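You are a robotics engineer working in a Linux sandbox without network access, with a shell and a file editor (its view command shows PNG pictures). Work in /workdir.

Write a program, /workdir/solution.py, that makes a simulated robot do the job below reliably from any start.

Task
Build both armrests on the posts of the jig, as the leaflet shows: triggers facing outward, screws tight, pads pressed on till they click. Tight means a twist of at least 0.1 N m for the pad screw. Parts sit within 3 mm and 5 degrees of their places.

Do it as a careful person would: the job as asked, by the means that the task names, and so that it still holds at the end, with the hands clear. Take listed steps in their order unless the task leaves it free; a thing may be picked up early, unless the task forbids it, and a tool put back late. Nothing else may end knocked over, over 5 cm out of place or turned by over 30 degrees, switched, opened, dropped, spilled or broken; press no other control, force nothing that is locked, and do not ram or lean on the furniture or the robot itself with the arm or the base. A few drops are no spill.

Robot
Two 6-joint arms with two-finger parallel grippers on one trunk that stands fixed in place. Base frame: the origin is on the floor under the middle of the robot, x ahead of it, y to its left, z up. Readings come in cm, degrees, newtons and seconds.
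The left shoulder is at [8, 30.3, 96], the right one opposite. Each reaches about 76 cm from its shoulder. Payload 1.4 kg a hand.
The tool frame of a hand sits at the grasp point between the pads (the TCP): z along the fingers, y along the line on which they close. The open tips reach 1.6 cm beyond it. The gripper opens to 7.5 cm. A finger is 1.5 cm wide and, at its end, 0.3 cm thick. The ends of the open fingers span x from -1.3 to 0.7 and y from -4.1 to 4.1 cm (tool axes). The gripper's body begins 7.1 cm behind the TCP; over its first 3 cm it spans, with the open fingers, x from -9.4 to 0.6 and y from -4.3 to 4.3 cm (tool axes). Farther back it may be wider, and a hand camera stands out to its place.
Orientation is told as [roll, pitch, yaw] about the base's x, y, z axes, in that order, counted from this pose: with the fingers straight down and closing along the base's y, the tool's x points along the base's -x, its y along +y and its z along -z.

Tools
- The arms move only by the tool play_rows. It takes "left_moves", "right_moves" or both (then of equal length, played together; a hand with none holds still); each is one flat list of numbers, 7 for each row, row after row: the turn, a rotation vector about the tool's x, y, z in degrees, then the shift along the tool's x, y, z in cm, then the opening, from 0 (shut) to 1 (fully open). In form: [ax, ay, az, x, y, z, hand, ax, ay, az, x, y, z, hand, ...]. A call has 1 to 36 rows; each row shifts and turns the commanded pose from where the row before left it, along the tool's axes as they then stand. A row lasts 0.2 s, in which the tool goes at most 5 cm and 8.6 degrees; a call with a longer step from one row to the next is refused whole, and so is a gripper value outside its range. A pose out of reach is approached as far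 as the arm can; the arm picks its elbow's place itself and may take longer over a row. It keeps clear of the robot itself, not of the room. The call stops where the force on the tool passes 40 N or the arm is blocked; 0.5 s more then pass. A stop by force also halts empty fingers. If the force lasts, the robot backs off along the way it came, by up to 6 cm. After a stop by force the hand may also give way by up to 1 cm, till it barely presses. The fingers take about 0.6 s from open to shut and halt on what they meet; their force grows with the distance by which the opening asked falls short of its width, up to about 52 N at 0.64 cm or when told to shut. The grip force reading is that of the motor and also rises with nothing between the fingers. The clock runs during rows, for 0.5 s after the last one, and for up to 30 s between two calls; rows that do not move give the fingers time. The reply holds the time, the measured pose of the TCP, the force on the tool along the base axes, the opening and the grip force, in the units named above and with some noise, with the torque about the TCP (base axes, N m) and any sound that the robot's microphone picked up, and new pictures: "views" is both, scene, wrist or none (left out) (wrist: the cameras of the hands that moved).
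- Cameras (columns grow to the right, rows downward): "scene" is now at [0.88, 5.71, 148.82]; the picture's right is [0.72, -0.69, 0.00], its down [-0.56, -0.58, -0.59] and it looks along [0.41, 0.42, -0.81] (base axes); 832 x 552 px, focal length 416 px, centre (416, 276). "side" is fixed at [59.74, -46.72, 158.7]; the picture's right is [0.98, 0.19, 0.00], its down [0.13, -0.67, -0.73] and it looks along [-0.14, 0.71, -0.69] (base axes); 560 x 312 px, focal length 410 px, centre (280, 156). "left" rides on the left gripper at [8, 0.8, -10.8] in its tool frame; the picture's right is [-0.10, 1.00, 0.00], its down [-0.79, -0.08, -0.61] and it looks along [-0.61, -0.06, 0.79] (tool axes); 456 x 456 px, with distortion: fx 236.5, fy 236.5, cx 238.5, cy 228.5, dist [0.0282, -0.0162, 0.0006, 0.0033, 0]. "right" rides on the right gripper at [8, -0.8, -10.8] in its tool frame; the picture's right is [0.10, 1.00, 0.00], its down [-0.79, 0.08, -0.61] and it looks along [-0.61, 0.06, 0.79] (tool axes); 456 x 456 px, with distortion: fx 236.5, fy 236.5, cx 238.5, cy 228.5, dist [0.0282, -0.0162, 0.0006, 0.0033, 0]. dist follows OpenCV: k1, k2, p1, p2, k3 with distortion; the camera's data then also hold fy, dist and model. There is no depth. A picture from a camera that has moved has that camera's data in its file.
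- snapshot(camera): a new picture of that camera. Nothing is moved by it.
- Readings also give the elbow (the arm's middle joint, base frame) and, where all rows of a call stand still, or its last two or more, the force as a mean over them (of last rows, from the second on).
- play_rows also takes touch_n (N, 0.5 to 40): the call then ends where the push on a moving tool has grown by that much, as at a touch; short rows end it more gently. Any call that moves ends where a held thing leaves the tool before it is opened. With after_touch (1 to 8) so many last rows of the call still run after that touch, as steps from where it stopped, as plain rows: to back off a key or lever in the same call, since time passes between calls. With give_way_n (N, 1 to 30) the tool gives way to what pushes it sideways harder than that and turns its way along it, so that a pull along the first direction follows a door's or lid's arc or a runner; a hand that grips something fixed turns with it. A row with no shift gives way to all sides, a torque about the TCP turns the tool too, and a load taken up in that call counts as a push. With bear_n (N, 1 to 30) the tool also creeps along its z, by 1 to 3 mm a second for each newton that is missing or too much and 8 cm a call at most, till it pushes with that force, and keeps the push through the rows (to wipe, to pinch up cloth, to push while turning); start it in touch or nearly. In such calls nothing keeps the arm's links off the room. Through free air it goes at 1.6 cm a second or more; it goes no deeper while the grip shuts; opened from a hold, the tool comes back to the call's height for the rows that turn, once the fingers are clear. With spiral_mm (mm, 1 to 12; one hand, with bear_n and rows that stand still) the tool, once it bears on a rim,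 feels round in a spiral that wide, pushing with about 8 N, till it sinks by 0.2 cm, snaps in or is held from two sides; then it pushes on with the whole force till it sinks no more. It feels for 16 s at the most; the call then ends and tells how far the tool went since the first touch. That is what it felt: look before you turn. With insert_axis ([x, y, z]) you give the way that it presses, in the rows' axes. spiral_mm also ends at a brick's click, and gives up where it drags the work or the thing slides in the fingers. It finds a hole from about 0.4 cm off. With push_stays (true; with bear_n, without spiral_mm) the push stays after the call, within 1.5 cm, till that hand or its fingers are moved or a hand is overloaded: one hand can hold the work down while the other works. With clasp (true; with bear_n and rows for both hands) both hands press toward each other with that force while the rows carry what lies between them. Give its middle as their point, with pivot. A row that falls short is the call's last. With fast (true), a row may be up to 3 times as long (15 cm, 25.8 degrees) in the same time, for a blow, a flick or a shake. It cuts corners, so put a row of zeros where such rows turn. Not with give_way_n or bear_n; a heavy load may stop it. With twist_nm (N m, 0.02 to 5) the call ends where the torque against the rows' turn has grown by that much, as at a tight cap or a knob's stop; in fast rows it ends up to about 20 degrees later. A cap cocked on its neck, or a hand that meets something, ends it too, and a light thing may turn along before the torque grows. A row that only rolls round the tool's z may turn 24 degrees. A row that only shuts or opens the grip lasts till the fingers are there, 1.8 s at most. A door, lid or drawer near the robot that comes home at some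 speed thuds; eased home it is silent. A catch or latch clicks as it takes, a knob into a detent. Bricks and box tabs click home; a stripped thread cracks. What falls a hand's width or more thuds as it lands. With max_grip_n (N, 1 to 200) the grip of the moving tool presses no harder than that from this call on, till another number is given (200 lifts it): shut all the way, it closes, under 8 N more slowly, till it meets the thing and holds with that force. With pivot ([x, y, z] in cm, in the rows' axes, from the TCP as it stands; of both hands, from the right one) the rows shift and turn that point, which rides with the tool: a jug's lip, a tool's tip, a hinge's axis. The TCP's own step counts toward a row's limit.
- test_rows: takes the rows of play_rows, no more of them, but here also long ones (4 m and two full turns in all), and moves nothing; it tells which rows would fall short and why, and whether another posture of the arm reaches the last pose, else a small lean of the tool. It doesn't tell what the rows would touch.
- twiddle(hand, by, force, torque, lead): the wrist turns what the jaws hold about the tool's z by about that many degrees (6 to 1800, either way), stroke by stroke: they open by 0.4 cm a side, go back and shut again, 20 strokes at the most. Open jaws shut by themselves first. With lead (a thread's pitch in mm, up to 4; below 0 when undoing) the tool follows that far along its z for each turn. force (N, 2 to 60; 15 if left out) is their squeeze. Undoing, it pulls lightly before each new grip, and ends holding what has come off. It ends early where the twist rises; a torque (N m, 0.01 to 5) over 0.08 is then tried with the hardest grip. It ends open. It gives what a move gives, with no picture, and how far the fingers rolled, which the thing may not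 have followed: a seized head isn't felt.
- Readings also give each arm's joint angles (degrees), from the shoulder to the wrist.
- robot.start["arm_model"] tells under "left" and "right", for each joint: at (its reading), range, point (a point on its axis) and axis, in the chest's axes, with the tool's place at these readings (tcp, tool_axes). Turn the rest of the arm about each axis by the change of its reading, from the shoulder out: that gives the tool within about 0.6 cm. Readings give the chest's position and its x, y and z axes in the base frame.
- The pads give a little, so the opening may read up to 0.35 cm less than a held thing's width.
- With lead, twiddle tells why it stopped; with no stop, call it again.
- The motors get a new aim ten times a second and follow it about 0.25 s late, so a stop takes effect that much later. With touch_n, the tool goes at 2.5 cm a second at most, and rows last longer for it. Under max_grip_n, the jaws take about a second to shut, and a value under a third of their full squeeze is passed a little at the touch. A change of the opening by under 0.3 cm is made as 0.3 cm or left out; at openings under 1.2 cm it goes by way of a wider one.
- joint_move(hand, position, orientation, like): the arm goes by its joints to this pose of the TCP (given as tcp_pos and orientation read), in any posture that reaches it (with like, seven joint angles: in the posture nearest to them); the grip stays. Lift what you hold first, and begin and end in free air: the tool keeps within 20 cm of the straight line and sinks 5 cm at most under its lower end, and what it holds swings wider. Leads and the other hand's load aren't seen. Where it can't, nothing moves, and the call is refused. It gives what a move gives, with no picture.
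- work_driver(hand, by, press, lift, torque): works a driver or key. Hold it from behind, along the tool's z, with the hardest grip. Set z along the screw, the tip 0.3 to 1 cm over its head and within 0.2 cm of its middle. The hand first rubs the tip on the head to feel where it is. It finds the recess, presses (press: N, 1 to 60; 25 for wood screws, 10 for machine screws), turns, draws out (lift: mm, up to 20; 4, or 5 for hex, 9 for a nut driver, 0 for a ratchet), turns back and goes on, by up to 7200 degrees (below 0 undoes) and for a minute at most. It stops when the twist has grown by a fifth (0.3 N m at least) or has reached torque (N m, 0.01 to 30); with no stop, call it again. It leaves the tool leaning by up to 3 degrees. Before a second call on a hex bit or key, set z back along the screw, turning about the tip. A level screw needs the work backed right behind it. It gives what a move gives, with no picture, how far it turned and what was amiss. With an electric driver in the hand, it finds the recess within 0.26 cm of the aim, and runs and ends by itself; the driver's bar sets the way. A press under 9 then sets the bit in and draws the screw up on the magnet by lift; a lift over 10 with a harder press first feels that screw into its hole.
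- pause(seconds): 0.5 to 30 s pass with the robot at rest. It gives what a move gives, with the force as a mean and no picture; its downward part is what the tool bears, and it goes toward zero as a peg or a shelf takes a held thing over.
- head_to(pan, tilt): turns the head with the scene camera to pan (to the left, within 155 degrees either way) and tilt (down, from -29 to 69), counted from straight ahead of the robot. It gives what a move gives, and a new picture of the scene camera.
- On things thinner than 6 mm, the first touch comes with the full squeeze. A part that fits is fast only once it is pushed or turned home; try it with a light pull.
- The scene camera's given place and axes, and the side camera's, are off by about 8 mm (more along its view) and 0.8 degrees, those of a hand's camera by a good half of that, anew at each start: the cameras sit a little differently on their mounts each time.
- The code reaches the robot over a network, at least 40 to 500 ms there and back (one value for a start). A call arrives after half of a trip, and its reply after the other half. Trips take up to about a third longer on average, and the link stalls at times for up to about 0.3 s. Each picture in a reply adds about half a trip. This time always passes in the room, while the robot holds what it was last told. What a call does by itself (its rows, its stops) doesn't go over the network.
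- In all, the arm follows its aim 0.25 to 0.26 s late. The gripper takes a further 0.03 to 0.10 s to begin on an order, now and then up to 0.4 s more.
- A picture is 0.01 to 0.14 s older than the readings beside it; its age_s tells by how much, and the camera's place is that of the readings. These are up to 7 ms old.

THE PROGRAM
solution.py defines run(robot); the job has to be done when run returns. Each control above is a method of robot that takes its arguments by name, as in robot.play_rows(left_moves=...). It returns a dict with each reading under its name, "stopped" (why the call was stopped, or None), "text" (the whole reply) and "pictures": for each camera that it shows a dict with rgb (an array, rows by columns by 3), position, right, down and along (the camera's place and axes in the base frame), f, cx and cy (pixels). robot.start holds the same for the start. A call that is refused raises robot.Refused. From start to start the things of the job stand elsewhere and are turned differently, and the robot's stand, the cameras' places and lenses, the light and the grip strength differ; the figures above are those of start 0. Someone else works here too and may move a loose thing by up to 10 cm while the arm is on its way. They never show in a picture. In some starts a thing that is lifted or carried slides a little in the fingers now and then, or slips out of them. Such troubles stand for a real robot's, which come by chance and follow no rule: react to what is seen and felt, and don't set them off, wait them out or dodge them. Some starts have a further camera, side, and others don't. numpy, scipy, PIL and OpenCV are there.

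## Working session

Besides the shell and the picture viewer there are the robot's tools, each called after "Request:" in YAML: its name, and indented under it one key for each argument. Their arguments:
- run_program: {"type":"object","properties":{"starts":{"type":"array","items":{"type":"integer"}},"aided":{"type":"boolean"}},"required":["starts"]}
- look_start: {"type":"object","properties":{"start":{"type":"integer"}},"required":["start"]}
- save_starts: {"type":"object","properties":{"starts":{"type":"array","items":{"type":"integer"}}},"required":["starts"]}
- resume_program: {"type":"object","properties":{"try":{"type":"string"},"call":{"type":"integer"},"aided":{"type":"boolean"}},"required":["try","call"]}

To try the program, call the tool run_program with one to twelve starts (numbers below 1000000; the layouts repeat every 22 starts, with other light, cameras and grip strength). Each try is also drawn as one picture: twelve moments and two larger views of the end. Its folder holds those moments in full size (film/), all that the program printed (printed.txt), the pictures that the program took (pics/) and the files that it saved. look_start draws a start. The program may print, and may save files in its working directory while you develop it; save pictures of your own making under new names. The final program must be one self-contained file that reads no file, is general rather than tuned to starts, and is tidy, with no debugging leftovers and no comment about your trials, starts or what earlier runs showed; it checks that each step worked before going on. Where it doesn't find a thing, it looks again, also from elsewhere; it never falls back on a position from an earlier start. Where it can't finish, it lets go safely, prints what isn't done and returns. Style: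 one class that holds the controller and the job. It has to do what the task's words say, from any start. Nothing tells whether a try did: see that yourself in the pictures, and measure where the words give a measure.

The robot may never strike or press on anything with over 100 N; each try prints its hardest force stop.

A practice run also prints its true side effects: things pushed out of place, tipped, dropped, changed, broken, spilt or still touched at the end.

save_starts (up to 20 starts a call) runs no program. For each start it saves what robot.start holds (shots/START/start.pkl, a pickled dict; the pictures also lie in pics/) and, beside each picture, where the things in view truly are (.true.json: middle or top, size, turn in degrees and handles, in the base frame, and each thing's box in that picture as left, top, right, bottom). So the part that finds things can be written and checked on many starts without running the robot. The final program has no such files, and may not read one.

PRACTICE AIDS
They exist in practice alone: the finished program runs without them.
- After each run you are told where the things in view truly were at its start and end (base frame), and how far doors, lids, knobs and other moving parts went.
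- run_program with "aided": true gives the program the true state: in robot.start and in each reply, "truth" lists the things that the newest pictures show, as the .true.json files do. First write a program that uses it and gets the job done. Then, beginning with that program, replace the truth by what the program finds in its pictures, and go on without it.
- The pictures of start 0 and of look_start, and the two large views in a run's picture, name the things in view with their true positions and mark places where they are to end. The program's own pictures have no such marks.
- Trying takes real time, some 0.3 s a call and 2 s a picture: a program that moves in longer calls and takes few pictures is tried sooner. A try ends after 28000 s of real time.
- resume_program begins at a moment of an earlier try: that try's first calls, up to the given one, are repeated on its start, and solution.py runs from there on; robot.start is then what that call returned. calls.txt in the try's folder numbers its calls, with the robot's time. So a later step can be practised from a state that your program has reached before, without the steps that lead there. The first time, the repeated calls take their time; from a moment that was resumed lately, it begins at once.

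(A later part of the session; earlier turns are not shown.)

```bash
cd /workdir; cat src/c_motion.py src/d_look.py src/e_plan.py
```

```text
class ArmrestBuilder:
    def __init__(self, robot):
        self.robot = robot
        self.random = np.random.default_rng(0)
        self.reply = robot.start
        self.things = []
        self.arms = {name: Record(name=name, side=side, nominal=Record(side=side, base=shift(6, 30 * side, 96)),
                                  base=shift(6, 30 * side, 96), offset=np.zeros(6), backlash=np.array([0.14, 0.02, 0, 0, 0.01, 0.05]),
                                  slack=np.zeros(6), play=FRICTION_PLAY.copy(), read=None, held=None, grip=None,
                                  opening=min(robot.start[name + '_opening'], FULL_OPENING), doubt=None)
                     for name, side in SIDES.items()}
        self.take_readings(robot.start)
        for arm in self.arms.values():
            arm.aim = arm.read.copy()
            arm.mount = inv(arm.read_pose) @ picture_pose(robot.start['pictures'][arm.name])

    # ------------------------------------------------------------ readings

    def call(self, control, **arguments):
        reply = getattr(self.robot, control)(**arguments)
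        if 'left_tcp_pos' in reply:
            self.take_readings(reply)
        return reply

    def take_readings(self, reply):
        self.reply = reply
        for arm in self.arms.values():
            roll, pitch, yaw = reply[arm.name + '_orientation']
            arm.read_pose = shift(*reply[arm.name + '_tcp_pos']) @ rot(Z, yaw) @ rot(Y, pitch) @ rot(X, roll) @ FINGERS_DOWN
            coarse = np.delete(reply[arm.name + '_joint angles'], 2)
            fine = inverse(arm.nominal, arm.read_pose)
            read = fine if (abs(fine - coarse) < 1).all() else coarse
            if arm.read is not None:
                arm.slack = np.clip(arm.slack - (read - arm.read), -arm.backlash, arm.backlash)
            arm.read = read
            arm.width = reply[arm.name + '_opening']
            if arm.held:
                arm.held.pose = self.tool(arm) @ arm.grip

    def joints(self, arm):
        return arm.read + arm.offset + arm.slack

    def tool(self, arm):
        return forward(arm, self.joints(arm))

    def other(self, arm):
        return self.arms['right' if arm.name == 'left' else 'left']

    # ------------------------------------------------------------ collisions

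    def obstacles(self, ignore=()):
        frames, halves = [], []
        for thing in self.things:
            if not any(thing is t for t in ignore):
                for box in np.reshape(getattr(thing, 'boxes', None) or BOXES[thing.kind], (-1, 3, 2)):
                    frames.append(inv(thing.pose @ shift(*box.mean(1))))
                    halves.append((box[:, 1] - box[:, 0]) / 2)
        return frames, halves

    def body(self, arm, q, opening):
        """Spheres on the hand, and spheres on the links of the arm."""
        poses = link_poses(arm, q)
        links = np.concatenate([place_beads(pose, spheres) for pose, spheres in zip(poses, ARM)], -2)
        return place_beads(poses[3], hand_beads(opening)), links

    def clearance(self, arm, q, opening=None, ignore=(), table=True, load=True, partner=True):
        """Gap between the arm at joint angles q (..., 6) and everything else."""
        hand, links = self.body(arm, q, arm.width if opening is None else opening)
        if arm.held and load:
            hand = np.concatenate([hand, place_beads(forward(arm, q) @ arm.grip, box_beads(BOXES[arm.held.kind]))], -2)
        spheres = np.concatenate([hand, links], -2)
        gap = box_gap(spheres, *self.obstacles([arm.held, *ignore]))
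        bulky = spheres if table else spheres[..., 2 * len(FINGER):2 * len(FINGER) + len(PALM), :]
        gap = np.minimum(gap, (bulky[..., 2] - bulky[..., 3]).min(-1) - TABLE)
        gap = np.minimum(gap, box_gap(hand, [shift(4, 0, -60)], [np.array([18, 38, 41])]))
        if partner:
            theirs = self.outline(self.other(arm), self.joints(self.other(arm)))
            ours = self.outline(arm, q)[..., None, :]
            gap = np.minimum(gap, (norm(ours[..., :3] - theirs[:, :3]) - ours[..., 3] - theirs[:, 3]).min((-1, -2)))
        return gap

    def outline(self, arm, q):
        """A few large spheres round a whole arm, to keep the two arms apart."""
        poses = link_poses(arm, q)
        hand = np.array([[0, 0, 0, 3], [-1.5, 0, -3.5, 4.5], [-2, 0, -7, 6], [-7, 0, -7, 6], [-4.4, 0, -13, 4.5],
                         [3, 0, -12, 2.5], [8.7, 0, -12, 3]])
        return np.concatenate([place_beads(pose, spheres) for pose, spheres in zip(poses, ARM + [hand])], -2)

    # ------------------------------------------------------------ moving

    def play(self, arm, aims, hold=0, **options):
        """Send commanded joint angles to the arm as rows; returns the last reply."""
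        rows, last = [], arm.aim
        for aim in aims:
            for count in itertools.count(1):
                poses = forward(arm.nominal, np.linspace(last, aim, count + 1))
                steps = to_step(inv(poses[:-1]) @ poses[1:])
                if norm(steps[:, :3]).max() < 4.8 and norm(steps[:, 3:]).max() < 8.4:
                    break
            rows += [[*step[3:], *step[:3]] for step in steps]
            last = aim
        rows += [[0] * 6] * hold
        for first in range(0, len(rows), 36):
            moves = [float(v) for row in rows[first:first + 36] for v in (*row, arm.opening / FULL_OPENING)]
            extra = {k: v for k, v in options.items() if k != 'views' or first + 36 >= len(rows)}
            reply = self.call('play_rows', **{arm.name + '_moves': moves}, **extra)
            if reply['stopped'] or 'out of reach' in reply['text']:
                arm.aim = arm.read.copy()
                reply['stopped'] = reply['stopped'] or 'out of reach'
                return reply
        arm.aim = np.array(last)
        return reply

    def drive(self, arm, path, learn=0.5, **options):
        """Move through true joint angles, leading each joint by its friction and backlash."""
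        aims, last, way = [], self.joints(arm), np.zeros(6)
        for q in path:
            moving = abs(q - last) > 0.03
            way, last = np.where(moving, np.sign(q - last), way), np.where(moving, q, last)
            aims.append(last - arm.offset + np.where(way == 0, -arm.slack, way * (arm.play + arm.backlash)))
        reply = self.play(arm, aims, **options)
        if not reply['stopped']:
            arm.aim += learn * abs(way) * (self.joints(arm) - last)
        return reply

    def line_joints(self, arm, goal, start=None, step=1.0):
        start = self.tool(arm) if start is None else start
        turn = to_step(inv(start) @ goal)
        count = int(1 + max(norm(turn[:3]) / step, norm(turn[3:]) / (3 * step)))
        return inverse(arm, np.array([start @ from_step(turn * k / count) for k in range(1, count + 1)]))

    def line(self, arm, goal, step=1.0, **options):
        path = self.line_joints(arm, goal, step=step)
        if joint_room(path).min() < -3:
            raise Trouble('a straight move is out of reach')
        return self.drive(arm, path, **options)

    def route(self, arm, goal):
        """Joint angles of a free way to goal, from two trees that grow toward each other."""
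        start = self.joints(arm)
        opening = max(arm.opening, arm.width)
        ends = self.clearance(arm, np.array([start, goal]), opening)

        def free(a, b):
            q = np.linspace(a, b, int(2 + abs(b - a) @ [0.8, 0.8, 0.6, 0.3, 0.25, 0.15] / 1.5))
            tips = forward(arm, np.vstack([q, start, goal]))[:, :3, 3]
            need = np.minimum(ends[0] - 0.1 + 0.25 * norm(tips[:-2] - tips[-2]), ends[1] - 0.1 + 0.25 * norm(tips[:-2] - tips[-1]))
            return (self.clearance(arm, q, opening) >= np.minimum(need, 2.5)).all()

        def raised(q):
            for rise in ([0, -6, -2, 4, 0, 0], [0, -12, 2, 6, 0, 0], [0, -22, 10, 10, 0, 0]):
                yield np.clip(q + rise, LIMITS[:, 0], LIMITS[:, 1])

        if free(start, goal):
            return [goal]
        for a, b in zip(raised(start), raised(goal)):
            if free(start, a) and free(a, b) and free(b, goal):
                return [a, b, goal]
        trees = [[[start]], [[goal]]]
        for attempt in range(600):
            near, far = trees[attempt % 2], trees[1 - attempt % 2]
            wish = start + (goal - start) * self.random.random() + self.random.normal([0, -10, 0, 0, 0, 0], [15, 20, 20, 25, 20, 30])
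            branch = min(near, key=lambda way: norm(way[-1] - wish))
            node = branch[-1] + (wish - branch[-1]) * min(1, self.random.uniform(8, 45) / norm(wish - branch[-1]))
            if joint_room(node) > 0 and free(branch[-1], node):
                near.append(branch + [node])
                facing = min(far, key=lambda way: norm(way[-1] - node))
                if free(node, facing[-1]):
                    way = (near[-1] + facing[::-1])[::-1 if attempt % 2 else 1]
                    k = 0
                    while k < len(way) - 2:
                        if free(way[k], way[k + 2]):
                            del way[k + 1]
                        else:
                            k += 1
                    return way[1:]
        raise Trouble('no free way for the %s arm' % arm.name)

    def travel(self, arm, goal, **options):
        """Go through free air to joint angles or to a tool pose."""
        goal = inverse(arm, goal) if goal.ndim == 2 else goal
        if joint_room(goal) < -3:
            raise Trouble('a pose is out of reach')
        way = self.route(arm, goal)
        before = way[-2] if len(way) > 1 else self.joints(arm)
        ease = goal + (before - goal) * min(1, 2 / (norm(before - goal) + 1e-6))
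        reply = self.drive(arm, way[:-1] + [ease, goal], learn=1, **{'hold': 1, **options})
        if reply['stopped']:
            raise Trouble('the %s arm was stopped: %s' % (arm.name, reply['stopped']))
        return reply

    def settle(self, arm, goal, point=(0, 0, 1), tolerance=(0.04, 0.04, 0.08, 0.6, 0.6, 0.6), tries=6, learn=0.5):
        """Bring a point of the tool to where the goal pose has it, with the wrist joints where they suffice."""
        tolerance = np.array(tolerance)

        def error(q):
            pose = forward(arm, q)
            turn = Rotation.from_matrix(goal[:3, :3] @ pose[:3, :3].T).as_rotvec(degrees=True)
            return np.r_[apply(goal, point) - apply(pose, point), turn] / tolerance

        for _ in range(tries):
            q = self.joints(arm)
            miss = error(q)
            if abs(miss).max() < 1:
                return True
            slope = np.array([(miss - error(q + 0.01 * e)) / 0.01 for e in np.eye(6)]).T
            best = None
            for used in itertools.product((False, True), repeat=6):
                change, part = np.zeros(6), slope[:, used]
                change[list(used)] = np.linalg.lstsq(part, miss, rcond=None)[0]
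                cost = ((miss - slope @ change) ** 2).sum() + ((0.1 * part) ** 2).sum()
                if any(used) and (best is None or cost < best[0]):
                    best = cost, change
            self.drive(arm, [q + best[1]], learn=learn)
        return abs(error(self.joints(arm))).max() < 1

    def jaws(self, arm, opening, force=200, **options):
        """Open or shut the fingers with the joints at rest."""
        arm.opening = float(np.clip(opening, 0, FULL_OPENING))
        return self.play(arm, [arm.aim], hold=2, max_grip_n=force, **options)

    # ------------------------------------------------------------ looking

    def robot_bodies(self):
        """Both arms as they stand now; returns the hands by name, and all parts that can hide something."""
        hands, parts = {}, []
        for arm in self.arms.values():
            poses = link_poses(arm, self.joints(arm))
            hand = hands[arm.name] = body('palm', poses[3], sigma=arm.doubt)
            parts += [hand] + [body(kind, pose) for kind, pose in zip(('upper arm', 'forearm', 'wrist'), poses)]
            parts += [body(kind, np.diag([1, side, 1, 1]) @ shift(y=arm.width / 2), hand)
                      for kind in ('finger', 'finger base') for side in (1, -1)]
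            parts += [body('camera', np.eye(4), hand)]
        return hands, parts

    def views(self, *arms):
        """What the cameras of these hands see now."""
        hands, parts = self.robot_bodies()
        found = []
        for arm in arms:
            picture = self.reply['pictures'].get(arm.name) or self.call('snapshot', camera=arm.name)['pictures'][arm.name]
            hand = hands[arm.name]
            view = make_view(picture, body('block', arm.mount, hand), [p for p in parts if p.kind != 'camera' or p.parent is not hand])
            view.hand, view.hands, view.arm, view.read, view.slack = hand, hands, arm, arm.read, arm.slack
            found.append(view)
        return found

    def head_view(self, pan, tilt):
        picture = self.call('head_to', pan=float(pan), tilt=float(tilt))['pictures']['scene']
        return make_view(picture, body('block', picture_pose(picture)), self.robot_bodies()[1])

    def viewpoints(self, arm, target, near, far, gap=2.0, count=2500):
        """Joint angles from which the hand's camera has the target in free view, and where the camera then is."""
        random = self.random.uniform
        outward = np.degrees(np.arctan2(target[1] - 30 * arm.side, target[0] - 6))
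        tools = (rot(Z, outward + random(-50, 50, count)) @ rot(Y, random(-85, 30, count)) @ rot(X, random(-45, 45, count))
                 @ FINGERS_DOWN @ rot(Z, random(-110, 110, count)))
        rays = unit(np.c_[random(-0.2, 0.2, count), random(-0.5, -0.32, count), np.ones(count)]) * random(near, far, (count, 1))
        cameras = tools @ arm.mount
        tools[:, :3, 3] = target - cameras[:, :3, 3] - (cameras[:, :3, :3] @ rays[..., None])[..., 0]
        q = inverse(arm, tools)
        q = q[joint_room(q) > 2][:450]
        q = q[np.concatenate([self.clearance(arm, part, max(arm.width, arm.opening)) > gap for part in np.array_split(q, 3)])] if len(q) > 2 else q[:0]
        eyes = (forward(arm, q) @ arm.mount)[:, :3, 3]
        return q, eyes

    def park(self, arm):
        self.travel(arm, np.array([-115, 12, 72, 62, 90, 0.0]))

    # ------------------------------------------------------------ calibration

    def find_jig(self, view):
        """The jig in a picture, starting from its red clamp; None if it isn't there."""
        r, g, b = np.moveaxis(view.rgb, 2, 0)
        count, labels, stats, _ = cv2.connectedComponentsWithStats(((r > 1.7 * g) & (r > 60) & (g < 1.35 * b + 5)).astype(np.uint8))
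        best, least = None, 0.6
        for k in np.nonzero(stats[:, 4] > 40)[0][1:]:
            points = on_plane(view, np.argwhere(labels == k)[:, ::-1], TABLE + 2.5)[:, :2]
            centre = points.mean(0)
            _, spread, axes = np.linalg.svd(points - centre, full_matrices=False)
            length, width = spread * np.sqrt(12 / len(points))
            if 5 < length < 12 and 1.5 < width < 4.5 and norm(centre) < 95:
                ahead = axes[0] * np.sign(axes[0] @ centre)
                jig = body('jig', flat(*centre, np.degrees(np.arctan2(ahead[1], ahead[0]))), sigma=[2, 2, 2, 3, 3, 6])
                seen, share = fit([(view, jig)], [jig], (10, 8, 6, 4, 3, 2, 2), 6)[0]
                if seen > 150 and share > least:
                    best, least = jig, share
        return best

    # ------------------------------------------------------------ choosing grasps

    def grasp_costs(self, arm, thing, poses, grasps, rise):
        """The cost of each grasp (columns) with the thing at each pose (rows); infinite where it is impossible."""
        tools = poses[:, None] @ grasps.poses
        low, high = inverse(arm, tools), inverse(arm, shift(z=rise) @ tools)
        room = np.minimum(joint_room(low), joint_room(high))
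        costs = np.full(room.shape, np.inf)
        for width in set(grasps.widths):
            rows, columns = np.nonzero((room > 0) & (grasps.widths == width))
            for part in np.array_split(np.arange(len(rows)), 1 + len(rows) // 150) if len(rows) else ():
                at = rows[part], columns[part]
                gap = self.clearance(arm, low[at], width + 1.0, [thing], table=False, load=False, partner=False)
                tips = apply(tools[at], FINGER[:, :3])[..., 2].min(-1) - TABLE
                tilt = np.degrees(np.arccos(-tools[at][:, 2, 2]))
                cost = (0.08 * np.maximum(12 - room[at], 0) + 1.5 * np.maximum(0.9 - gap, 0)
                        + 0.02 * np.maximum(tilt - 25, 0) + 0.003 * abs(low[at][:, 5]))
                costs[at] = np.where((gap > 0.12) & (tips > 0.03), cost, np.inf)
        return costs

    def staging_poses(self, thing):
        """Poses on free parts of the table where a thing can be put down to be gripped anew."""
        rest = SCREW_LYING if thing.kind == 'screw' else np.eye(4)
        yaws = [0] if thing.kind == 'spring' else np.arange(0, 360, 15 if thing.kind == 'screw' else 30)
        spheres, boxes = box_beads(BOXES[thing.kind]), self.obstacles([thing])
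        spots = []
        for x, y in itertools.product(np.arange(-32, -4, 4), np.arange(-28, 29, 4)):
            spot = apply(self.jig.pose, [x, y, 0])
            poses = flat(spot[0], spot[1], np.array(yaws)) @ rest
            gaps = box_gap(place_beads(poses, spheres), *boxes)
            if spot[0] > 26 and gaps.max() > 2.5:
                spots.append((min(gaps.mean(), 5), spot, poses[gaps > 2.5]))
        chosen = []
        for gap, spot, poses in sorted(spots, key=lambda entry: -entry[0]):
            if all(norm(spot - taken) > 7 for taken, _ in chosen):
                chosen.append((spot, poses))
        return np.concatenate([poses for _, poses in chosen])

    def choose_move(self, thing, seats, rise, hands=tuple(SIDES)):
        """The first carry of the cheapest way to a seat: arm, grasp, width, where to, and if that is the seat."""
        grasps, arms = grasp_set(thing.kind), list(self.arms.values())

        def table(poses, lift):
            return np.hstack([self.grasp_costs(arm, thing, poses, grasps, lift) + grasps.costs / 2 for arm in arms])

        picks, puts = table(thing.pose[None], 4)[0], table(np.array(seats), rise)
        puts[:, np.repeat([arm.name not in hands for arm in arms], len(grasps.poses))] = np.inf
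        options, targets = picks + 2 * puts, list(seats)
        if options.min() > 4:
            stages = self.staging_poses(thing)
            staged = table(stages, 4)
            onward = (staged + 2 * puts.min(0)).min(1)
            onward = np.minimum(onward, 3 + (staged + (staged + onward[:, None]).min(0)).min(1))
            options = np.vstack([options, picks + staged + onward[:, None] + 3])
            targets += list(stages)
        target, column = np.unravel_index(options.argmin(), options.shape)
        if not np.isfinite(options.min()):
            raise Trouble('no grasp brings the %s to its place' % thing.kind)
        arm, k = divmod(column, len(grasps.poses))
        return Record(arm=arms[arm], grasp=grasps.poses[k], width=grasps.widths[k], target=targets[target],
                      final=target < len(seats), cost=options.min())
```

```bash
cd /workdir; cat devb.py dv.py sw.py t9.py t15.py t16.py shape.py t17.py t18.py
```

```text
import pickle,sys,glob,os,traceback
SRC=''.join(open(f).read() for f in sorted(glob.glob('/workdir/src/*.py')))
exec(compile(SRC,'SRC','exec'))
np.set_printoptions(precision=2,suppress=True,linewidth=200)
KIND={'arm column':'column','height trigger':'trigger','trigger spring':'spring','pad plate':'plate','pad screw':'screw','arm pad':'pad','electric cross screwdriver':'driver'}
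class Dev(ArmrestBuilder):
    def __init__(s,robot):
        s.log=[('start',{},dict(robot.start),{})];s.n=0;s.marks=[]
        super().__init__(robot)
    def call(s,control,**k):
        d=super().call(control,**k);s.n+=1
        s.log.append((control,k,dict(d),{h:dict(q=s.joints(a),aim=a.aim.copy(),read=a.read.copy(),slack=a.slack.copy(),width=a.width,mount=a.mount,held=a.held and a.held.kind,grip=a.grip) for h,a in s.arms.items()}))
        extra=[l for l in d['text'].split('\n') if 'sound' in l.lower() or 'click' in l.lower()]
        if d.get('stopped') or extra: print('   call',s.n,'stopped',d.get('stopped'),extra)
        return d
    def play(s,arm,aims,**k):
        d=super().play(arm,aims,**k);s.log[-1][3][arm.name]['aim']=arm.aim.copy();return d
    def mark(s,*tag): s.marks.append((len(s.log)-1,*tag))
    def save(s): pickle.dump(s.log,open('log.pkl','wb'));pickle.dump(s.marks,open('marks.pkl','wb'))
    def save0(s): pickle.dump(s.log,open('log.pkl','wb'))
    def truth(s,kind,near,cam='scene'):
        d=s.call('snapshot',camera=cam)
        T=[t for t in d['truth'] if KIND.get(t['name'])==kind]
        T=[t for t in T if norm(np.array(t['centre'][:2])-near[:2])<6]
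        return min(T,key=lambda t:norm(np.array(t['centre'][:2])-near[:2])) if T else None
    def tell(s,tag,kind,near,cam):
        t=s.truth(kind,np.array(near),cam);print(s.n,tag,t and (t['centre'],t['yaw'],t['tilt']));return t
from devb import *
from vis0 import tile
def overlay(view,items,others=None,box=None,sc=2,gam=.75):
    rgb=np.clip(view.rgb,0,255)
    if box is None: box=(0,0,rgb.shape[1],rgb.shape[0])
    x0,y0,x1,y1=box
    im=cv2.warpAffine(rgb,np.array([[sc,0,-x0*sc],[0,sc,-y0*sc]],float),(int((x1-x0)*sc),int((y1-y0)*sc)),flags=cv2.INTER_CUBIC)
    im=(255*(np.clip(im[...,::-1],0,255)/255.)**gam).astype(np.uint8).copy()
    for it in items:
        p,n,uv,_=outline_points(view,it,items if others is None else others)
        for u,nn in zip((uv-[x0,y0])*sc,n): cv2.circle(im,tuple(int(x) for x in np.round(u*16)),10,(255,255,0),-1,cv2.LINE_AA,4)
    return im
def around(view,p,half): 
    u=project(view,np.array(p,float));return (u[0]-half,u[1]-half,u[0]+half,u[1]+half)
from dv import *
from types import SimpleNamespace
RUNS={int(p.split('start')[1]):p for p in sorted(glob.glob('/workdir/runs/01[456]_start*')) if int(p.split('start')[1]) not in (3,9,17)}
class Replay(ArmrestBuilder):
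    """state of a logged run at any call"""
        s.L=pickle.load(open(path+'/log.pkl','rb'));s.M=pickle.load(open(path+'/marks.pkl','rb'))
        super().__init__(Record(start=s.L[0][2]))
    def goto(s,i):
        d=s.L[i][2];st=s.L[i][3];s.reply=d
        for h,a in s.arms.items(): a.read,a.slack,a.width=st[h]['read'],st[h]['slack'],st[h]['width']
    def view(s,i,hand):
        s.goto(i)
        if hand=='scene':
            p=s.reply['pictures']['scene'];return make_view(p,body('block',picture_pose(p)),s.robot_bodies()[1])
        return s.views(s.arms[hand])[0]
from sw import *
import time
def red_spot(view,near):
    r,g,b=np.moveaxis(view.rgb,2,0)
    n,lab,st,cen=cv2.connectedComponentsWithStats(((r>1.7*g)&(r>60)&(g<1.35*b+5)).astype(np.uint8))
    ok=[k for k in range(1,n) if st[k,4]>150 and norm(cen[k]-near)<70]
    if not ok: return None
    return np.average(cen[ok],0,st[ok,4])
def locate(view,J):
    c=apply(J,[0,0,2.3]);eye=world(view.camera);spot=red_spot(view,project(view,c));best=None
    d=np.zeros(3) if spot is None else on_plane(view,spot,c[2])-c
    for turn,slide in ((0,10),(4,10),(-4,10),(0,20),(8,14),(-8,14)):
        j=body('jig',shift(*d)@J@rot(Z,turn),sigma=[2,2,2,4,4,4])
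        seen,share=fit([(view,j)],[j],(10,8,6,4,3,2,2),slide)[0]
        if best is None or share>best[0]: best=share,seen,j,turn
        if share>.72: break
    return best
OUT={}
for n,p in RUNS.items():
    R=Replay(p);v=R.view(R.M[2][0],'scene');j=R.find_jig(v);T=world(j);e=world(v.camera)[:3,3];pp=e+(T[:3,3]-e)*(TABLE-e[2])/(T[2,3]-e[2]);J=flat(*pp[:2],yaw_of(T))
    OUT[n]=dict(J=J,head=inv(T)@world(v.camera),head0=world(v.camera),views=[]);t=time.time();sh=[]
    for m in R.M:
        if m[1]=='jig':
            v=R.view(m[0],m[2]);share,seen,j,turn=locate(v,J);a=R.arms[m[2]];sh.append(int(share*100))
            OUT[n]['views'].append(dict(i=m[0],hand=m[2],read=a.read,slack=a.slack,mount=a.mount,seen=inv(world(v.camera))@world(j),cov=j.covariance,share=share,n=seen))
    print(n,J[:2,3],yaw_of(J).round(1),sh,round(time.time()-t,1))
pickle.dump(OUT,open('jigviews.pkl','wb'))
from sw import *
from scipy.optimize import least_squares
OUT=pickle.load(open('jigviews.pkl','rb'))
FM=pickle.load(open('cal2.pkl','rb'));BASE=np.array([0,0,-.25,0,-.65,0]);sig=np.array([.06,.06,.06,.14,.14,.14])
def solve(n,mounts=None):
    O=OUT[n];V=[v for v in O['views'] if v['share']>.72]
    A={h:[v for v in V if v['hand']==h] for h in SIDES}
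    pre={h:(np.array([v['read'] for v in A[h]]),np.array([v['slack'] for v in A[h]])/.2,np.array([v['seen'] for v in A[h]])) for h in SIDES}
    def arms(x):
        return {h:Record(side=SIDES[h],offset=p[:6],base=shift(6,30*SIDES[h],96)@from_step(BASE+p[6:12]),mount=FM[n]['fmount'][h]@from_step(p[12:18]),back=.14+p[18]) for h,p in zip(SIDES,x[3:].reshape(2,-1))}
    def errs(x):
        J=O['J']@flat(*x[:3],0)
        return np.vstack([to_step(inv(J)@forward(a,pre[h][0]+a.offset+pre[h][1]*a.back)@a.mount@pre[h][2]) for h,a in arms(x).items()])
    W=np.array([np.linalg.cholesky(np.linalg.inv(v['cov']+np.diag(sig**2))).T for h in SIDES for v in A[h]])
    pr=np.r_[2,2,1,np.tile([1.5,.5,.7,2.7,1.7,2]+[.2,.2,.3,.3,.4,.05]+[.06,.04,.04,.1,.18,.1]+[.07],2)]
    r=least_squares(lambda x:np.r_[(W@errs(x)[...,None]).ravel(),x/pr],np.zeros(41),loss='soft_l1',f_scale=2,max_nfev=30)
    return r,errs(r.x),arms(r.x),O['J']@flat(*r.x[:3],0),np.linalg.inv(r.jac.T@r.jac)
if __name__=='__main__':
    C={};XS=[];E=[]
    for n in OUT:
        r,e,arms,J,cov=solve(n);C[n]=dict(arms=arms,J=J,mcov={h:cov[15+19*k:21+19*k,15+19*k:21+19*k] for k,h in enumerate(SIDES)});XS+=list(r.x[3:].reshape(2,-1));E.append(e)
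        print(n,round(r.cost),J[:2,3],yaw_of(J).round(2),end='; ')
    print();print(np.mean(XS,0));print(np.std(XS,0));print(np.sqrt(np.diag(cov))[3:22]);print(np.vstack(E).std(0))
    pickle.dump(C,open('cal.pkl','wb'))
from shape import *
def make(p):
    z=[p[0],.6,-.6,-1.8,-3.0];front=[p[14],p[15],p[15],p[16],p[17]];back=p[1:6];t=p[6:11];inner=[0,0,p[11],p[12],p[13]]
    lv=[np.array([[front[k],0,z[k]],[front[k],t[k],z[k]],[back[k],inner[k],z[k] if k else p[18]],[back[k],inner[k]+.26,z[k] if k else p[18]]]) for k in range(5)]
    return [piece(lv[k],lv[k+1],outline='rim') for k in range(4)]
p=[1.35,-.42,-1.1,-2.05,-3.14,-4.34,.26,.39,.58,.87,1.41,0,.09,.19,.55,.55,.55,.55,1.35]
G=[];RS={}
for n in RUNS:
    R=calibrated(n)
    for h,a in R.arms.items():
        cam=body('block',a.mount,body('block',np.eye(4)),sigma=[.1,.1,.1,.1,.3,.3]);S=[]
        for m in [m for m in R.M if m[1]=='jig' and m[2]==h and R.L[m[0]][3][h]['width']>3][:4]:
            v=R.view(m[0],h);v.hand.pose=np.eye(4);v.robot_parts=[x for x in v.robot_parts if x.parent is v.hand];v.camera=cam;v.rgb=v.rgb.astype(np.uint8);S+=[(v,f) for f in v.robot_parts if f.kind=='finger']
        G.append((S,[]));RS[n,h]=cam
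for S,o in G: fit(S,o,(5,4,3),3)
print(np.mean([fit(S,o,(3,2,2))[:,1].mean() for S,o in G]))
E=np.array([c.step for c in RS.values()]);print(E.mean(0),E.std(0),E[::2].mean(0),E[1::2].mean(0));print(np.sqrt(np.diag(cam.covariance)))
for (n,h),c in RS.items(): CAL[n].setdefault('fmount',{})[h]=c.pose@from_step(c.step)
pickle.dump(CAL,open('cal2.pkl','wb'))
tile([overlay(G[k][0][j][0],[f for _,f in G[k][0][j:j+2]],[],box=(110,180,370,350),sc=3,gam=.5) for k in (3,8) for j in (0,2)],2)
from sw import *
CAL=pickle.load(open('/workdir/cal.pkl','rb'))
def true_jig(n,J):
    if n in (0,18): return flat(48.5,37.2,45)
    return flat(55.7 if J[0,3]<58 else 60.7,-3+5*round((pickle.load(open('/workdir/jigviews.pkl','rb'))[n]['J'][1,3]+2.8)/5),0)
def calibrated(n):
    R=Replay(RUNS[n]);C=CAL[n];J=true_jig(n,C['J']);R.jig=body('jig',J)
    for h,a in R.arms.items():
        c=C['arms'][h];a.offset,a.mount,a.base=c.offset,c.mount,J@inv(C['J'])@c.base
        if 'fmount' in C: a.mount=C['fmount'][h]
    return R
def shape_fit(kind,make,p,sp,groups,iters=4,reach=2,verbose=True):
    """groups: list of (sightings, others)"""
    p0=np.array(p,float);p=p0.copy();sp=np.broadcast_to(sp,p.shape)
    for it in range(iters):
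        MODELS[kind]=make(p);P=[[x.points for x in make(p+1e-3*e)] for e in np.vstack([np.zeros(len(p)),np.eye(len(p))])]
        off=np.cumsum([0]+[len(x) for x in P[0]]);P=np.array([np.vstack(x) for x in P])
        N=np.diag(np.r_[sp,.3]**-2.);g=np.r_[(p-p0)/sp**2,0];shares=[];rs=[]
        for S,others in groups:
            sh=fit(S,others,(reach+1,reach));shares+=list(sh[:,1])
            free=[]
            for v,i in S: free+=[b for b in lineage(v.camera)+lineage(i) if b.sigma is not None and not any(b is f for f in free)]
            A=[];B=[];r=[];w=[]
            for v,i in S:
                pts,nr,uv,src=outline_points(v,i,others)
                if not len(uv): continue
                f,ww=find_edges(v,uv,nr,reach,0);val=lambda pts:(project(v,apply(world(i),pts))*nr).sum(1);base=val(pts)
                cols=[]
                for b in free:
                    for k in range(6):
                        b.step[k]+=1e-3;cols.append((val(pts)-base)/1e-3);b.step[k]-=1e-3
                A.append(np.array(cols).T)
                if i.kind==kind:
                    o=off[src[:,0].astype(int)];a,b_=o+src[:,1].astype(int),o+src[:,2].astype(int);s=src[:,3:]
                    B.append(np.array([(val(x[a]*(1-s)+x[b_]*s)-base)/1e-3 for x in P[1:]]+[np.zeros(len(f))]).T)
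                else: B.append(np.zeros((len(f),len(p)+1)))
                r.append(-f);w.append(ww/(1+(f/.6)**2)/.36)
            if not A: continue
            A,B,r,w=np.vstack(A),np.vstack(B),np.concatenate(r),np.concatenate(w);pr=np.concatenate([np.broadcast_to(b.sigma,6) for b in free])**-2.;st=np.concatenate([b.step for b in free])
            Haa=np.linalg.inv(A.T@(A*w[:,None])+np.diag(pr));Hab=A.T@(B*w[:,None]);ga=A.T@(w*r)+pr*st
            N+=B.T@(B*w[:,None])-Hab.T@Haa@Hab;g+=B.T@(w*r)-Hab.T@Haa@ga;rs.append(np.sqrt((w*r*r).sum()/(w.sum()+1e-9)))
        p=p-np.linalg.solve(N,g)[:-1]
        if verbose and it in(0,iters-1): print(kind,it,'share',np.mean(shares).round(3),'rms',np.mean(rs).round(3),p,flush=True)
    if verbose: print('   sd',np.round(np.sqrt(np.diag(np.linalg.inv(N)))[:-1],3))
    MODELS[kind]=make(p);return p
from shape import *
def truth_pose(t):
    k=KIND[t['name']];T=flat(*t['centre'][:2],t['yaw'])
    if k=='screw': T=shift(*t['centre'])@rot(Z,t['yaw'])@rot(Y,78)@shift(z=.5)
    return T
def closeups(kind,starts=None):
    for n in starts or RUNS:
        R=calibrated(n);seen={}
        for m in R.M:
            if m[1]=='part' and m[3]==kind:
                T=[t for t in R.L[m[0]][2]['truth'] if KIND.get(t['name'])==kind and norm(np.subtract(t['centre'],m[4]['centre']))<(9 if kind=='driver' else .3)]
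                if T: seen.setdefault(tuple(T[0]['centre']),(T[0],[]))[1].append(R.view(m[0],m[2]))
        for t,V in seen.values(): yield n,R,t,V
if __name__=='__main__':
    kind=sys.argv[1];half=int(sys.argv[2]);sc=float(sys.argv[3]);ims=[];lab=[]
    for n,R,t,V in closeups(kind,list(map(int,sys.argv[5:]))):
        b=body(kind,truth_pose(t))
        for v in V: ims.append(overlay(v,[b],box=around(v,t['centre'],half),sc=sc,gam=.6 if kind in('column','pad') else .85));lab.append(f"{n} {t['yaw']}")
    tile(ims,int(sys.argv[4]),labels=lab)
from t17 import *
def groups(kind,starts=None,slide=12,zs=.1):
    G=[];info=[]
    for n,R,t,V in closeups(kind,starts):
        rest=SCREW_LYING if kind=='screw' else np.eye(4);T=truth_pose(t)
        f=body('block',flat(*T[:2,3],t['yaw']),sigma=[.6,.6,zs,.1,.1,4]);b=body(kind,rest,f)
        for v in V:
            h=int(1.3*np.linalg.norm(t['size'])/2*236/norm(world(v.camera)[:3,3]-t['centre']))+25
            v.hand.sigma=[.1,.1,.1,.2,.2,.2];v.rgb=v.rgb.astype(np.uint8);v.image=v.image.astype(np.float32)
        S=[(v,b) for v in V if len(outline_points(v,b,[b])[0])>8]
        if not S: continue
        fit(S[:1],[b],(5,4,3),slide);r=fit(S,[b],(4,3,2),4)
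        G.append((S,[b]));info.append((n,t,r))
    return G,info
def show(G,info,half,sc,cols,pick=None,gam=.8):
    ims=[];lab=[]
    for k in (range(len(G)) if pick is None else pick):
        for v,b in G[k][0]: ims.append(overlay(v,[b],box=around(v,apply(world(b),MODELS[b.kind][0].centre*[0,0,1]),half),sc=sc,gam=gam));lab.append(f"{k}/{info[k][0]}")
    tile(ims,cols,labels=lab)
def report(G,info,name):
    E=[(n,*t['centre'][:2],*(world(S[0][1].parent)[:3,3]-S[0][1].parent.pose[:3,3]),S[0][1].parent.step[5],fit(S,o,(2,))[:,1].mean()) for (S,o),(n,t,r) in zip(G,info)]
    E=np.array(E);np.save(name+'_err.npy',E);print('err mean',E[:,3:].mean(0),'sd',E[:,3:].std(0),'low shares',np.sort(E[:,-1])[:8])
if __name__=='__main__':
    G,info=groups('trigger')
    def make(p): return [piece(prism(-2.45,p[0],-p[1],p[1],0,p[2])),piece(prism(p[0],p[3],-p[4],p[4],0,p[5])),piece(prism(p[3],p[6],-p[7],p[7],0,p[8],.25,.25)),piece(disc(p[9],0,p[2],p[10])),piece(prism(-2.45,p[0],-p[1],p[1],p[2],p[2]))]
    ok=[k for k in range(len(G)) if info[k][2][:,1].min()>.4];print(len(G),len(ok))
    shape_fit('trigger',make,[-.23,1.1,1.55,1,.65,1.5,2.45,1.15,1.5,-1.33,.65],.3,[G[k] for k in ok],5)
    report(G,info,'trigger');show(G,info,46,4,5,range(3,10))
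```

```bash
cd /workdir; tail -n 60 t19.py t20.py t21.py t22.py t23.py; cat x3.py; cat x4.py | head -90
```

```text
==> t19.py <==
from t18 import *
G,info=groups('column')
def make(p): return [piece(prism(p[0],p[1],-p[2],p[2],0,p[3],.2)),piece(prism(-p[4],p[4],-p[5],p[5],p[3],8.4)),piece(prism(p[6],p[7],-p[8],p[8],8.4,8.4)),piece(disc(0,p[9],8.4,p[10])),piece(disc(0,-p[9],8.4,p[10]))]
ok=[k for k in range(len(G)) if info[k][2][:,1].min()>.4];print(len(G),len(ok))
shape_fit('column',make,[-1.55,1.55,2.45,6,1.9,4.8,-1.15,1.15,1.25,3.6,.28],.3,[G[k] for k in ok],5)
report(G,info,'column');show(G,info,80,2.8,4,range(3,9),.5)

==> t20.py <==
from t18 import *
OUT=pickle.load(open('jigviews.pkl','rb'));G=[]
for n in list(RUNS)[::2]:
    R=calibrated(n)
    for o in [o for o in OUT[n]['views'] if o['share']>.8][::2]:
        v=R.view(o['i'],o['hand']);v.rgb=v.rgb.astype(np.uint8);j=body('jig',world(v.camera)@o['seen']@shift(z=-.25),sigma=[1,1,1,2,2,2]);G.append(([(v,j)],[j]))
def make(p):
    b0,bx,by,cx,cy,c0,c1,sx0,sx1,sy,s0,s1,wx,w1,px,py0,py1,pz,tx,ty,tz,hx,hy,h0,h1,sh,b1,dz,lz,lx0,lx1,ly,cd=p
    posts=[]
    for s in (1,-1):
        top=prism(-tx,tx,7-ty,7+ty,tz,tz)*[1,s,1]
        posts+=[piece(prism(-px,px,py0,py1,w1,pz)*[1,s,1],top),piece(top)]+[piece(disc(0,z,(py1+.01)*s,.22)[:,[0,2,1]]) for z in np.linspace(h0,h1,5)]
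    return (slab(-bx,bx,-by,by,b0,b1)+slab(-cx,cx,-cy,cy,c0,c1)+slab(sx0,sx1,-sy,sy,s0,s1)+[piece(prism(-wx,wx,-py1,py1,1.5,w1)),piece(prism(lx0,lx1,-ly,ly,lz,lz))]
      +[piece(disc(x,y,dz,.39)) for x in (-hx,hx) for y in (-hy,hy)]+[piece(disc(x,0,c1,.39)) for x in (-cd,cd)]+[piece(disc((sx0+sx1)/2,y*sh,s1,.28)) for y in (-3,-1,1,3)]+posts)
p=[.05,6,12.5,4,1.17,2.1,2.66,-14,-11,8,0,1.52,2.15,2,1.8,6.1,7.9,9.05,1.61,.71,9.5,4.8,11.35,3.95,8.37,1.8,1.42,1.5,1.5,-5.7,-4.4,2.3,3.1]
sp=np.full(len(p),.2);sp[[2,20]]=1e-4
p=shape_fit('jig',make,p,sp,G,10)
print(dict(zip('b0,bx,by,cx,cy,c0,c1,sx0,sx1,sy,s0,s1,wx,w1,px,py0,py1,pz,tx,ty,tz,hx,hy,h0,h1,sh,b1,dz,lz,lx0,lx1,ly,cd'.split(','),p.round(2).tolist())))
tile([overlay(G[k][0][0][0],G[k][1],box=(60,0,420,260),sc=2.5) for k in (1,2,12,23)],2)

==> t21.py <==
from t18 import *
G,info=groups('plate',slide=4)
def make(p):
    x,y,h,t,r0,r1,hy=p
    return [piece(prism(-x,x,-y,y,0,t)),piece(prism(-x,t-x,-y,y,0,h)),piece(prism(x-t,x,-y,y,0,h)),piece(disc(0,0,t,r0)),piece(disc(0,hy,t,r1)),piece(disc(0,-hy,t,r1))]
ok=[k for k in range(len(G)) if info[k][2][:,1].min()>.3];print(len(G),len(ok))
shape_fit('plate',make,[2,7,1.1,.15,.6,.35,3.6],.3,[G[k] for k in ok],5)
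report(G,info,'plate');show(G,info,90,2.6,4,range(3,9),.9)

==> t22.py <==
from t18 import *
G,info=groups('pad',slide=4)
def make(p): return [piece(prism(-p[0],p[0],-p[1],p[1],p[5],p[2],p[3],p[4]))]
ok=[k for k in range(len(G)) if info[k][2][:,1].min()>.3];print(len(G),len(ok))
shape_fit('pad',make,[2.8,10,2.8,1.5,.8,0],.3,[G[k] for k in ok],6)
report(G,info,'pad');show(G,info,110,2.1,4,range(3,9),.45)

==> t23.py <==
from t18 import *
ims=[];lab=[]
def tint(rgb): 
    return (rgb[...,0]-rgb[...,1])/(rgb[...,0]+rgb[...,1]+25)
for kind,st in (('spring',[1,5,11,14]),('screw',[1,5])):
  for n,R,t,V in closeups(kind,st):
    b=body(kind,truth_pose(t))
    for v in V[:2 if kind=='spring' else 1]:
        box=around(v,t['centre'],20);a=overlay(v,[b] if kind=='spring' else [],box=box,sc=5,gam=.9)
        w=Record(**vars(v));T=tint(v.rgb);x,y=map(int,box[:2]);m=np.median(T[max(y,0):y+40,x:x+40]);w.rgb=np.repeat(np.clip(60+(T-m)*1500,0,255)[...,None],3,2)
        ims.append(np.vstack([a,overlay(w,[],box=box,sc=5,gam=1)]));lab.append(n)
tile(ims,8,labels=lab)
from x1 import *
from t6 import jac
K=np.radians([80,80,80,10,10,10])
def txt(D): print([l for l in D.reply['text'].split('\n') if not l.startswith(('left_','right_','chest','head','time','right joints','left joints'))],D.reply['right_wrist_force'],D.reply['right_opening'])
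def ff(q,p,f): 
    T=forward(-1,q);f=np.array(f,float);return jac(-1,q).T@np.r_[f,np.cross((apply(T,p)-T[:3,3])/100,f)]/K
def run(robot):
    D,L,R=setup(robot);R.offset[0]+=.3
    try:
        D.park(L)
        d=D.driver;G=pinch(0,0,11.5,0,56)
        T=d.pose@G
        D.travel(R,T@shift(z=-6));D.line(R,T);D.settle(R,T,tolerance=(.1,.1,.1,1,1,1));st(D,R,T,'at')
        D.jaws(R,0);D.play(R,[R.read]);st(D,R,T,'shut');R.held,R.grip=d,inv(D.tool(R))@d.pose
        T0=R.read_pose.copy();com=apply(R.grip,[0,0,14])
        for k in range(1,9):
            q=inverse(-1,shift(z=k)@T0);way=np.sign(q-R.read)
            D.play(R,[q+ff(q,com,[0,0,3])+way*R.play],hold=2);print(k,R.read-q,R.read_pose[:3,3]-T0[:3,3],to_step(inv(T0)@R.read_pose)[3:],D.reply['right_wrist_force'])
            if R.read_pose[2,3]-T0[2,3]<k-2.5: return
        D.tell('held','driver',d.pose[:3,3],'right')
        S=flat(58,-8,15,75.2)@G
        D.travel(R,shift(z=10)@S);D.line(R,shift(z=1.2)@S);D.settle(R,shift(z=.5)@S,tolerance=(.1,.1,.1,1,1,1));D.tell('held','driver',d.pose[:3,3],'right')
        print('hover call',D.n,'aim-read',R.aim-R.read,ff(R.read,com,[0,0,1]))
        D.line(R,shift(z=-.5)@S,learn=0,step=.3);a0=R.read.copy();tip=R.grip[:3,3]
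        for F in (0,4,8,12):
            D.play(R,[a0+ff(a0,tip,[0,0,-F])],hold=6,views='wrist' if F==12 else 'none');txt(D);st(D,R,S,'press %d'%F)
        D.play(R,[a0]);D.line(R,shift(z=.8)@S);D.settle(R,shift(z=.6)@S,tolerance=(.1,.1,.1,1,1,1))
        try: D.call('work_driver',hand='right',by=1800,press=10,lift=4);txt(D);st(D,R,S,'worked')
        except robot.Refused as e: print('refused',e)
    finally: D.save()
from x1 import *
from t6 import jac
def run(robot):
    D,L,R=setup(robot)
    try:
        D.park(L);D.jaws(R,0)
        for (x,y,z,tilt) in ((56,2.2,76.42,36),(38,-3,74,0)):
          for K4 in (10,40):
            K=np.radians([80,80,80,K4,10,10])
            T=pinch(x,y,z,30,tilt)
            D.travel(R,shift(z=3)@T);D.line(R,shift(z=.3)@T);D.settle(R,shift(z=.3)@T,tolerance=(.1,.1,.1,1,1,1));D.line(R,shift(z=-.4)@T,step=.2,learn=0)
            a0=R.read.copy();T0=forward(-1,a0);tip=apply(T0,[.6,0,1.55]);print('K4',K4,a0)
            for F in (4,10,20,30,10):
                f=np.array([0,0,-F]);w=np.r_[f,np.cross((tip-T0[:3,3])/100,f)]
                a=a0+jac(-1,a0).T@w/K;D.play(R,[a],hold=6)
                print(F,'moved',R.read-a0,apply(R.read_pose,[.6,0,1.55])-tip,'cmd',forward(-1,a)[:3,3]-T0[:3,3],D.reply['right_wrist_force'],D.reply['right_moment'])
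            D.play(R,[a0]);D.line(R,shift(z=3)@T)
    finally: D.save()
```

View /workdir/start0/pics/000_scene.png

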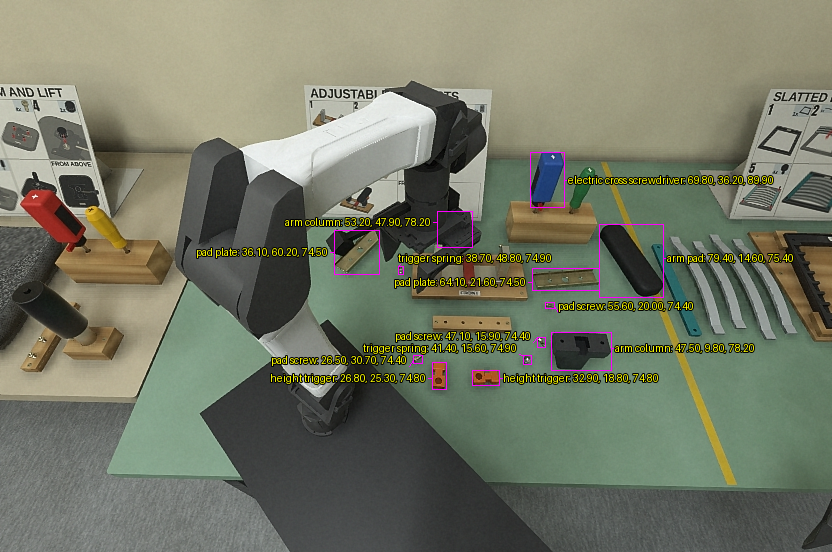

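```bash
cd /workdir; cat lp.py; ls v | head -50; ls runs; cat x2.py; python -c "
from sw import *
R=Replay(RUNS[5]);print([(m[0],)+tuple(m[1:4]) for m in R.M][:30]);print([R.L[m[0]][1] for m in R.M[:3]])
tile([overlay(R.view(m[0],'scene'),[],sc=1,gam=1) for m in R.M[:3]],2)
"
```

```text
import sys,pickle,cv2,numpy as np
from vis0 import tile
# lp.py run cols scale x0 x1 y0 y1 idx...   pictures from the log
L=pickle.load(open(f'runs/{sys.argv[1]}/log.pkl','rb'));sc=float(sys.argv[3]);x0,x1,y0,y1=map(int,sys.argv[4:8]);ims=[];lab=[]
for a in sys.argv[8:]:
    i=int(a.rstrip('lrs'))
    for n,p in L[i][2].get('pictures',{}).items():
        if a[-1] in 'lrs' and n[0]!=a[-1]: continue
        ims.append((255*(cv2.resize(p['rgb'][y0:y1,x0:x1,::-1],None,fx=sc,fy=sc,interpolation=cv2.INTER_CUBIC)/255.)**.7).astype(np.uint8));lab.append(f'{i}{n[0]}')
tile(ims,int(sys.argv[2]),labels=lab)
a.png
b.png
002_start1
004_start10
005_start14
006_start14
007_start14
008_start14
009_start14
010_start11
010_start14
010_start5
011_start14
012_start14
013_start14
014_start0
015_start1
015_start10
015_start11
015_start12
015_start2
015_start3
015_start4
015_start5
015_start6
015_start7
015_start8
015_start9
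016_start13
016_start14
016_start15
016_start16
016_start17
016_start18
016_start19
016_start20
016_start21
017_start14
018_start14
019_start14
020_start14
from devb import *
def spread(D,eyes,q,arm,target,taken):
    d=unit(eyes-target);sc=-0.0015*norm(q-D.joints(arm))
    if taken: sc=sc+np.min([np.minimum(norm(d-t),.6)+.003*np.minimum(norm(q-qq),100) for t,qq in taken],0)
    else: sc=sc+d[:,2]
    k=sc.argmax();taken.append((d[k],q[k]));return q[k]
def run(robot):
    D=Dev(robot)
    try:
        low=body('block',np.eye(4));low.boxes=[(10,100,-100,100,0,TABLE+10)];D.things=[low]
        for a in D.arms.values(): D.park(a)
        pan,tilt=robot.start['head pan, tilt'];TR={}
        for p,t in((pan-30,tilt),(pan+30,tilt),(pan,tilt)):
            v=D.head_view(p,t);D.mark('head')
            for t in D.reply['truth']:TR[t['name'],tuple(t['centre'])]=t
        j=D.find_jig(v);T=world(j);e=world(v.camera)[:3,3];p=e+(T[:3,3]-e)*(TABLE-e[2])/(T[2,3]-e[2])
        D.jig=body('jig',flat(*p[:2],yaw_of(T)));J=D.jig.pose
        back=body('block',J);back.boxes=[(16,40,-8,45,0,28),(9,19,-32,-9,0,24),(-60,40,58,100,0,24),(25,40,-100,100,0,60)];D.things+=[D.jig,back]
        for a in D.arms.values():
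            c=apply(J,[-3,0,2]);q,eyes=D.viewpoints(a,c,22,40,3);taken=[];print(a.name,len(q),end='; ')
            for k in range(10 if len(q) else 0):
                a.opening=[7.5,4.5,2,.5][k%4];D.travel(a,spread(D,eyes,q,a,c,taken),hold=4,views='wrist');D.mark('jig',a.name)
            a.opening=7.5;D.park(a)
        D.things=[D.jig,back];parts=[]
        for t in TR.values():
            k=KIND.get(t['name'])
            if k and k!='driver': parts.append((t,body(k,flat(*t['centre'][:2],t['yaw']))));D.things.append(parts[-1][1])
        print(sorted(b.kind[:2] for t,b in parts).__len__(),end=' parts; ')
        dr=apply(J,[14,-16,12])
        for a in D.arms.values():
            for t,b in sorted(parts,key=lambda x:x[0]['centre'][1])+[(dict(centre=dr),Record(kind='driver'))]:
                c=np.array(t['centre'])
                if (c[1]>0)!=(a.side>0): continue
                near,far=dict(pad=(24,32),plate=(20,26),column=(20,26),driver=(24,32)).get(b.kind,(17,23))
                q,eyes=D.viewpoints(a,c,near,far,3)
                if len(q)<3: q,eyes=D.viewpoints(a,c,near,far+12,3);print('far',b.kind,c,len(q),end='; ')
                taken=[]
                for k in range(2 if len(q) else 0):
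                    D.travel(a,spread(D,eyes,q,a,c,taken),hold=2,views='wrist');D.mark('part',a.name,b.kind,t)
            D.park(a)
    finally: D.save()
[(3, 'head'), (4, 'head'), (5, 'head'), (6, 'jig', 'left'), (7, 'jig', 'left'), (8, 'jig', 'left'), (9, 'jig', 'left'), (10, 'jig', 'left'), (11, 'jig', 'left'), (12, 'jig', 'left'), (13, 'jig', 'left'), (14, 'jig', 'left'), (15, 'jig', 'left'), (17, 'jig', 'right'), (18, 'jig', 'right'), (19, 'jig', 'right'), (20, 'jig', 'right'), (21, 'jig', 'right'), (22, 'jig', 'right'), (23, 'jig', 'right'), (24, 'jig', 'right'), (25, 'jig', 'right'), (26, 'jig', 'right'), (28, 'part', 'left', 'trigger'), (29, 'part', 'left', 'trigger'), (30, 'part', 'left', 'spring'), (31, 'part', 'left', 'spring'), (32, 'part', 'left', 'column'), (33, 'part', 'left', 'column'), (34, 'part', 'left', 'screw')]
[{'pan': -27.8, 'tilt': 57.7}, {'pan': 32.2, 'tilt': 57.7}, {'pan': 2.2, 'tilt': 57.7}]
```

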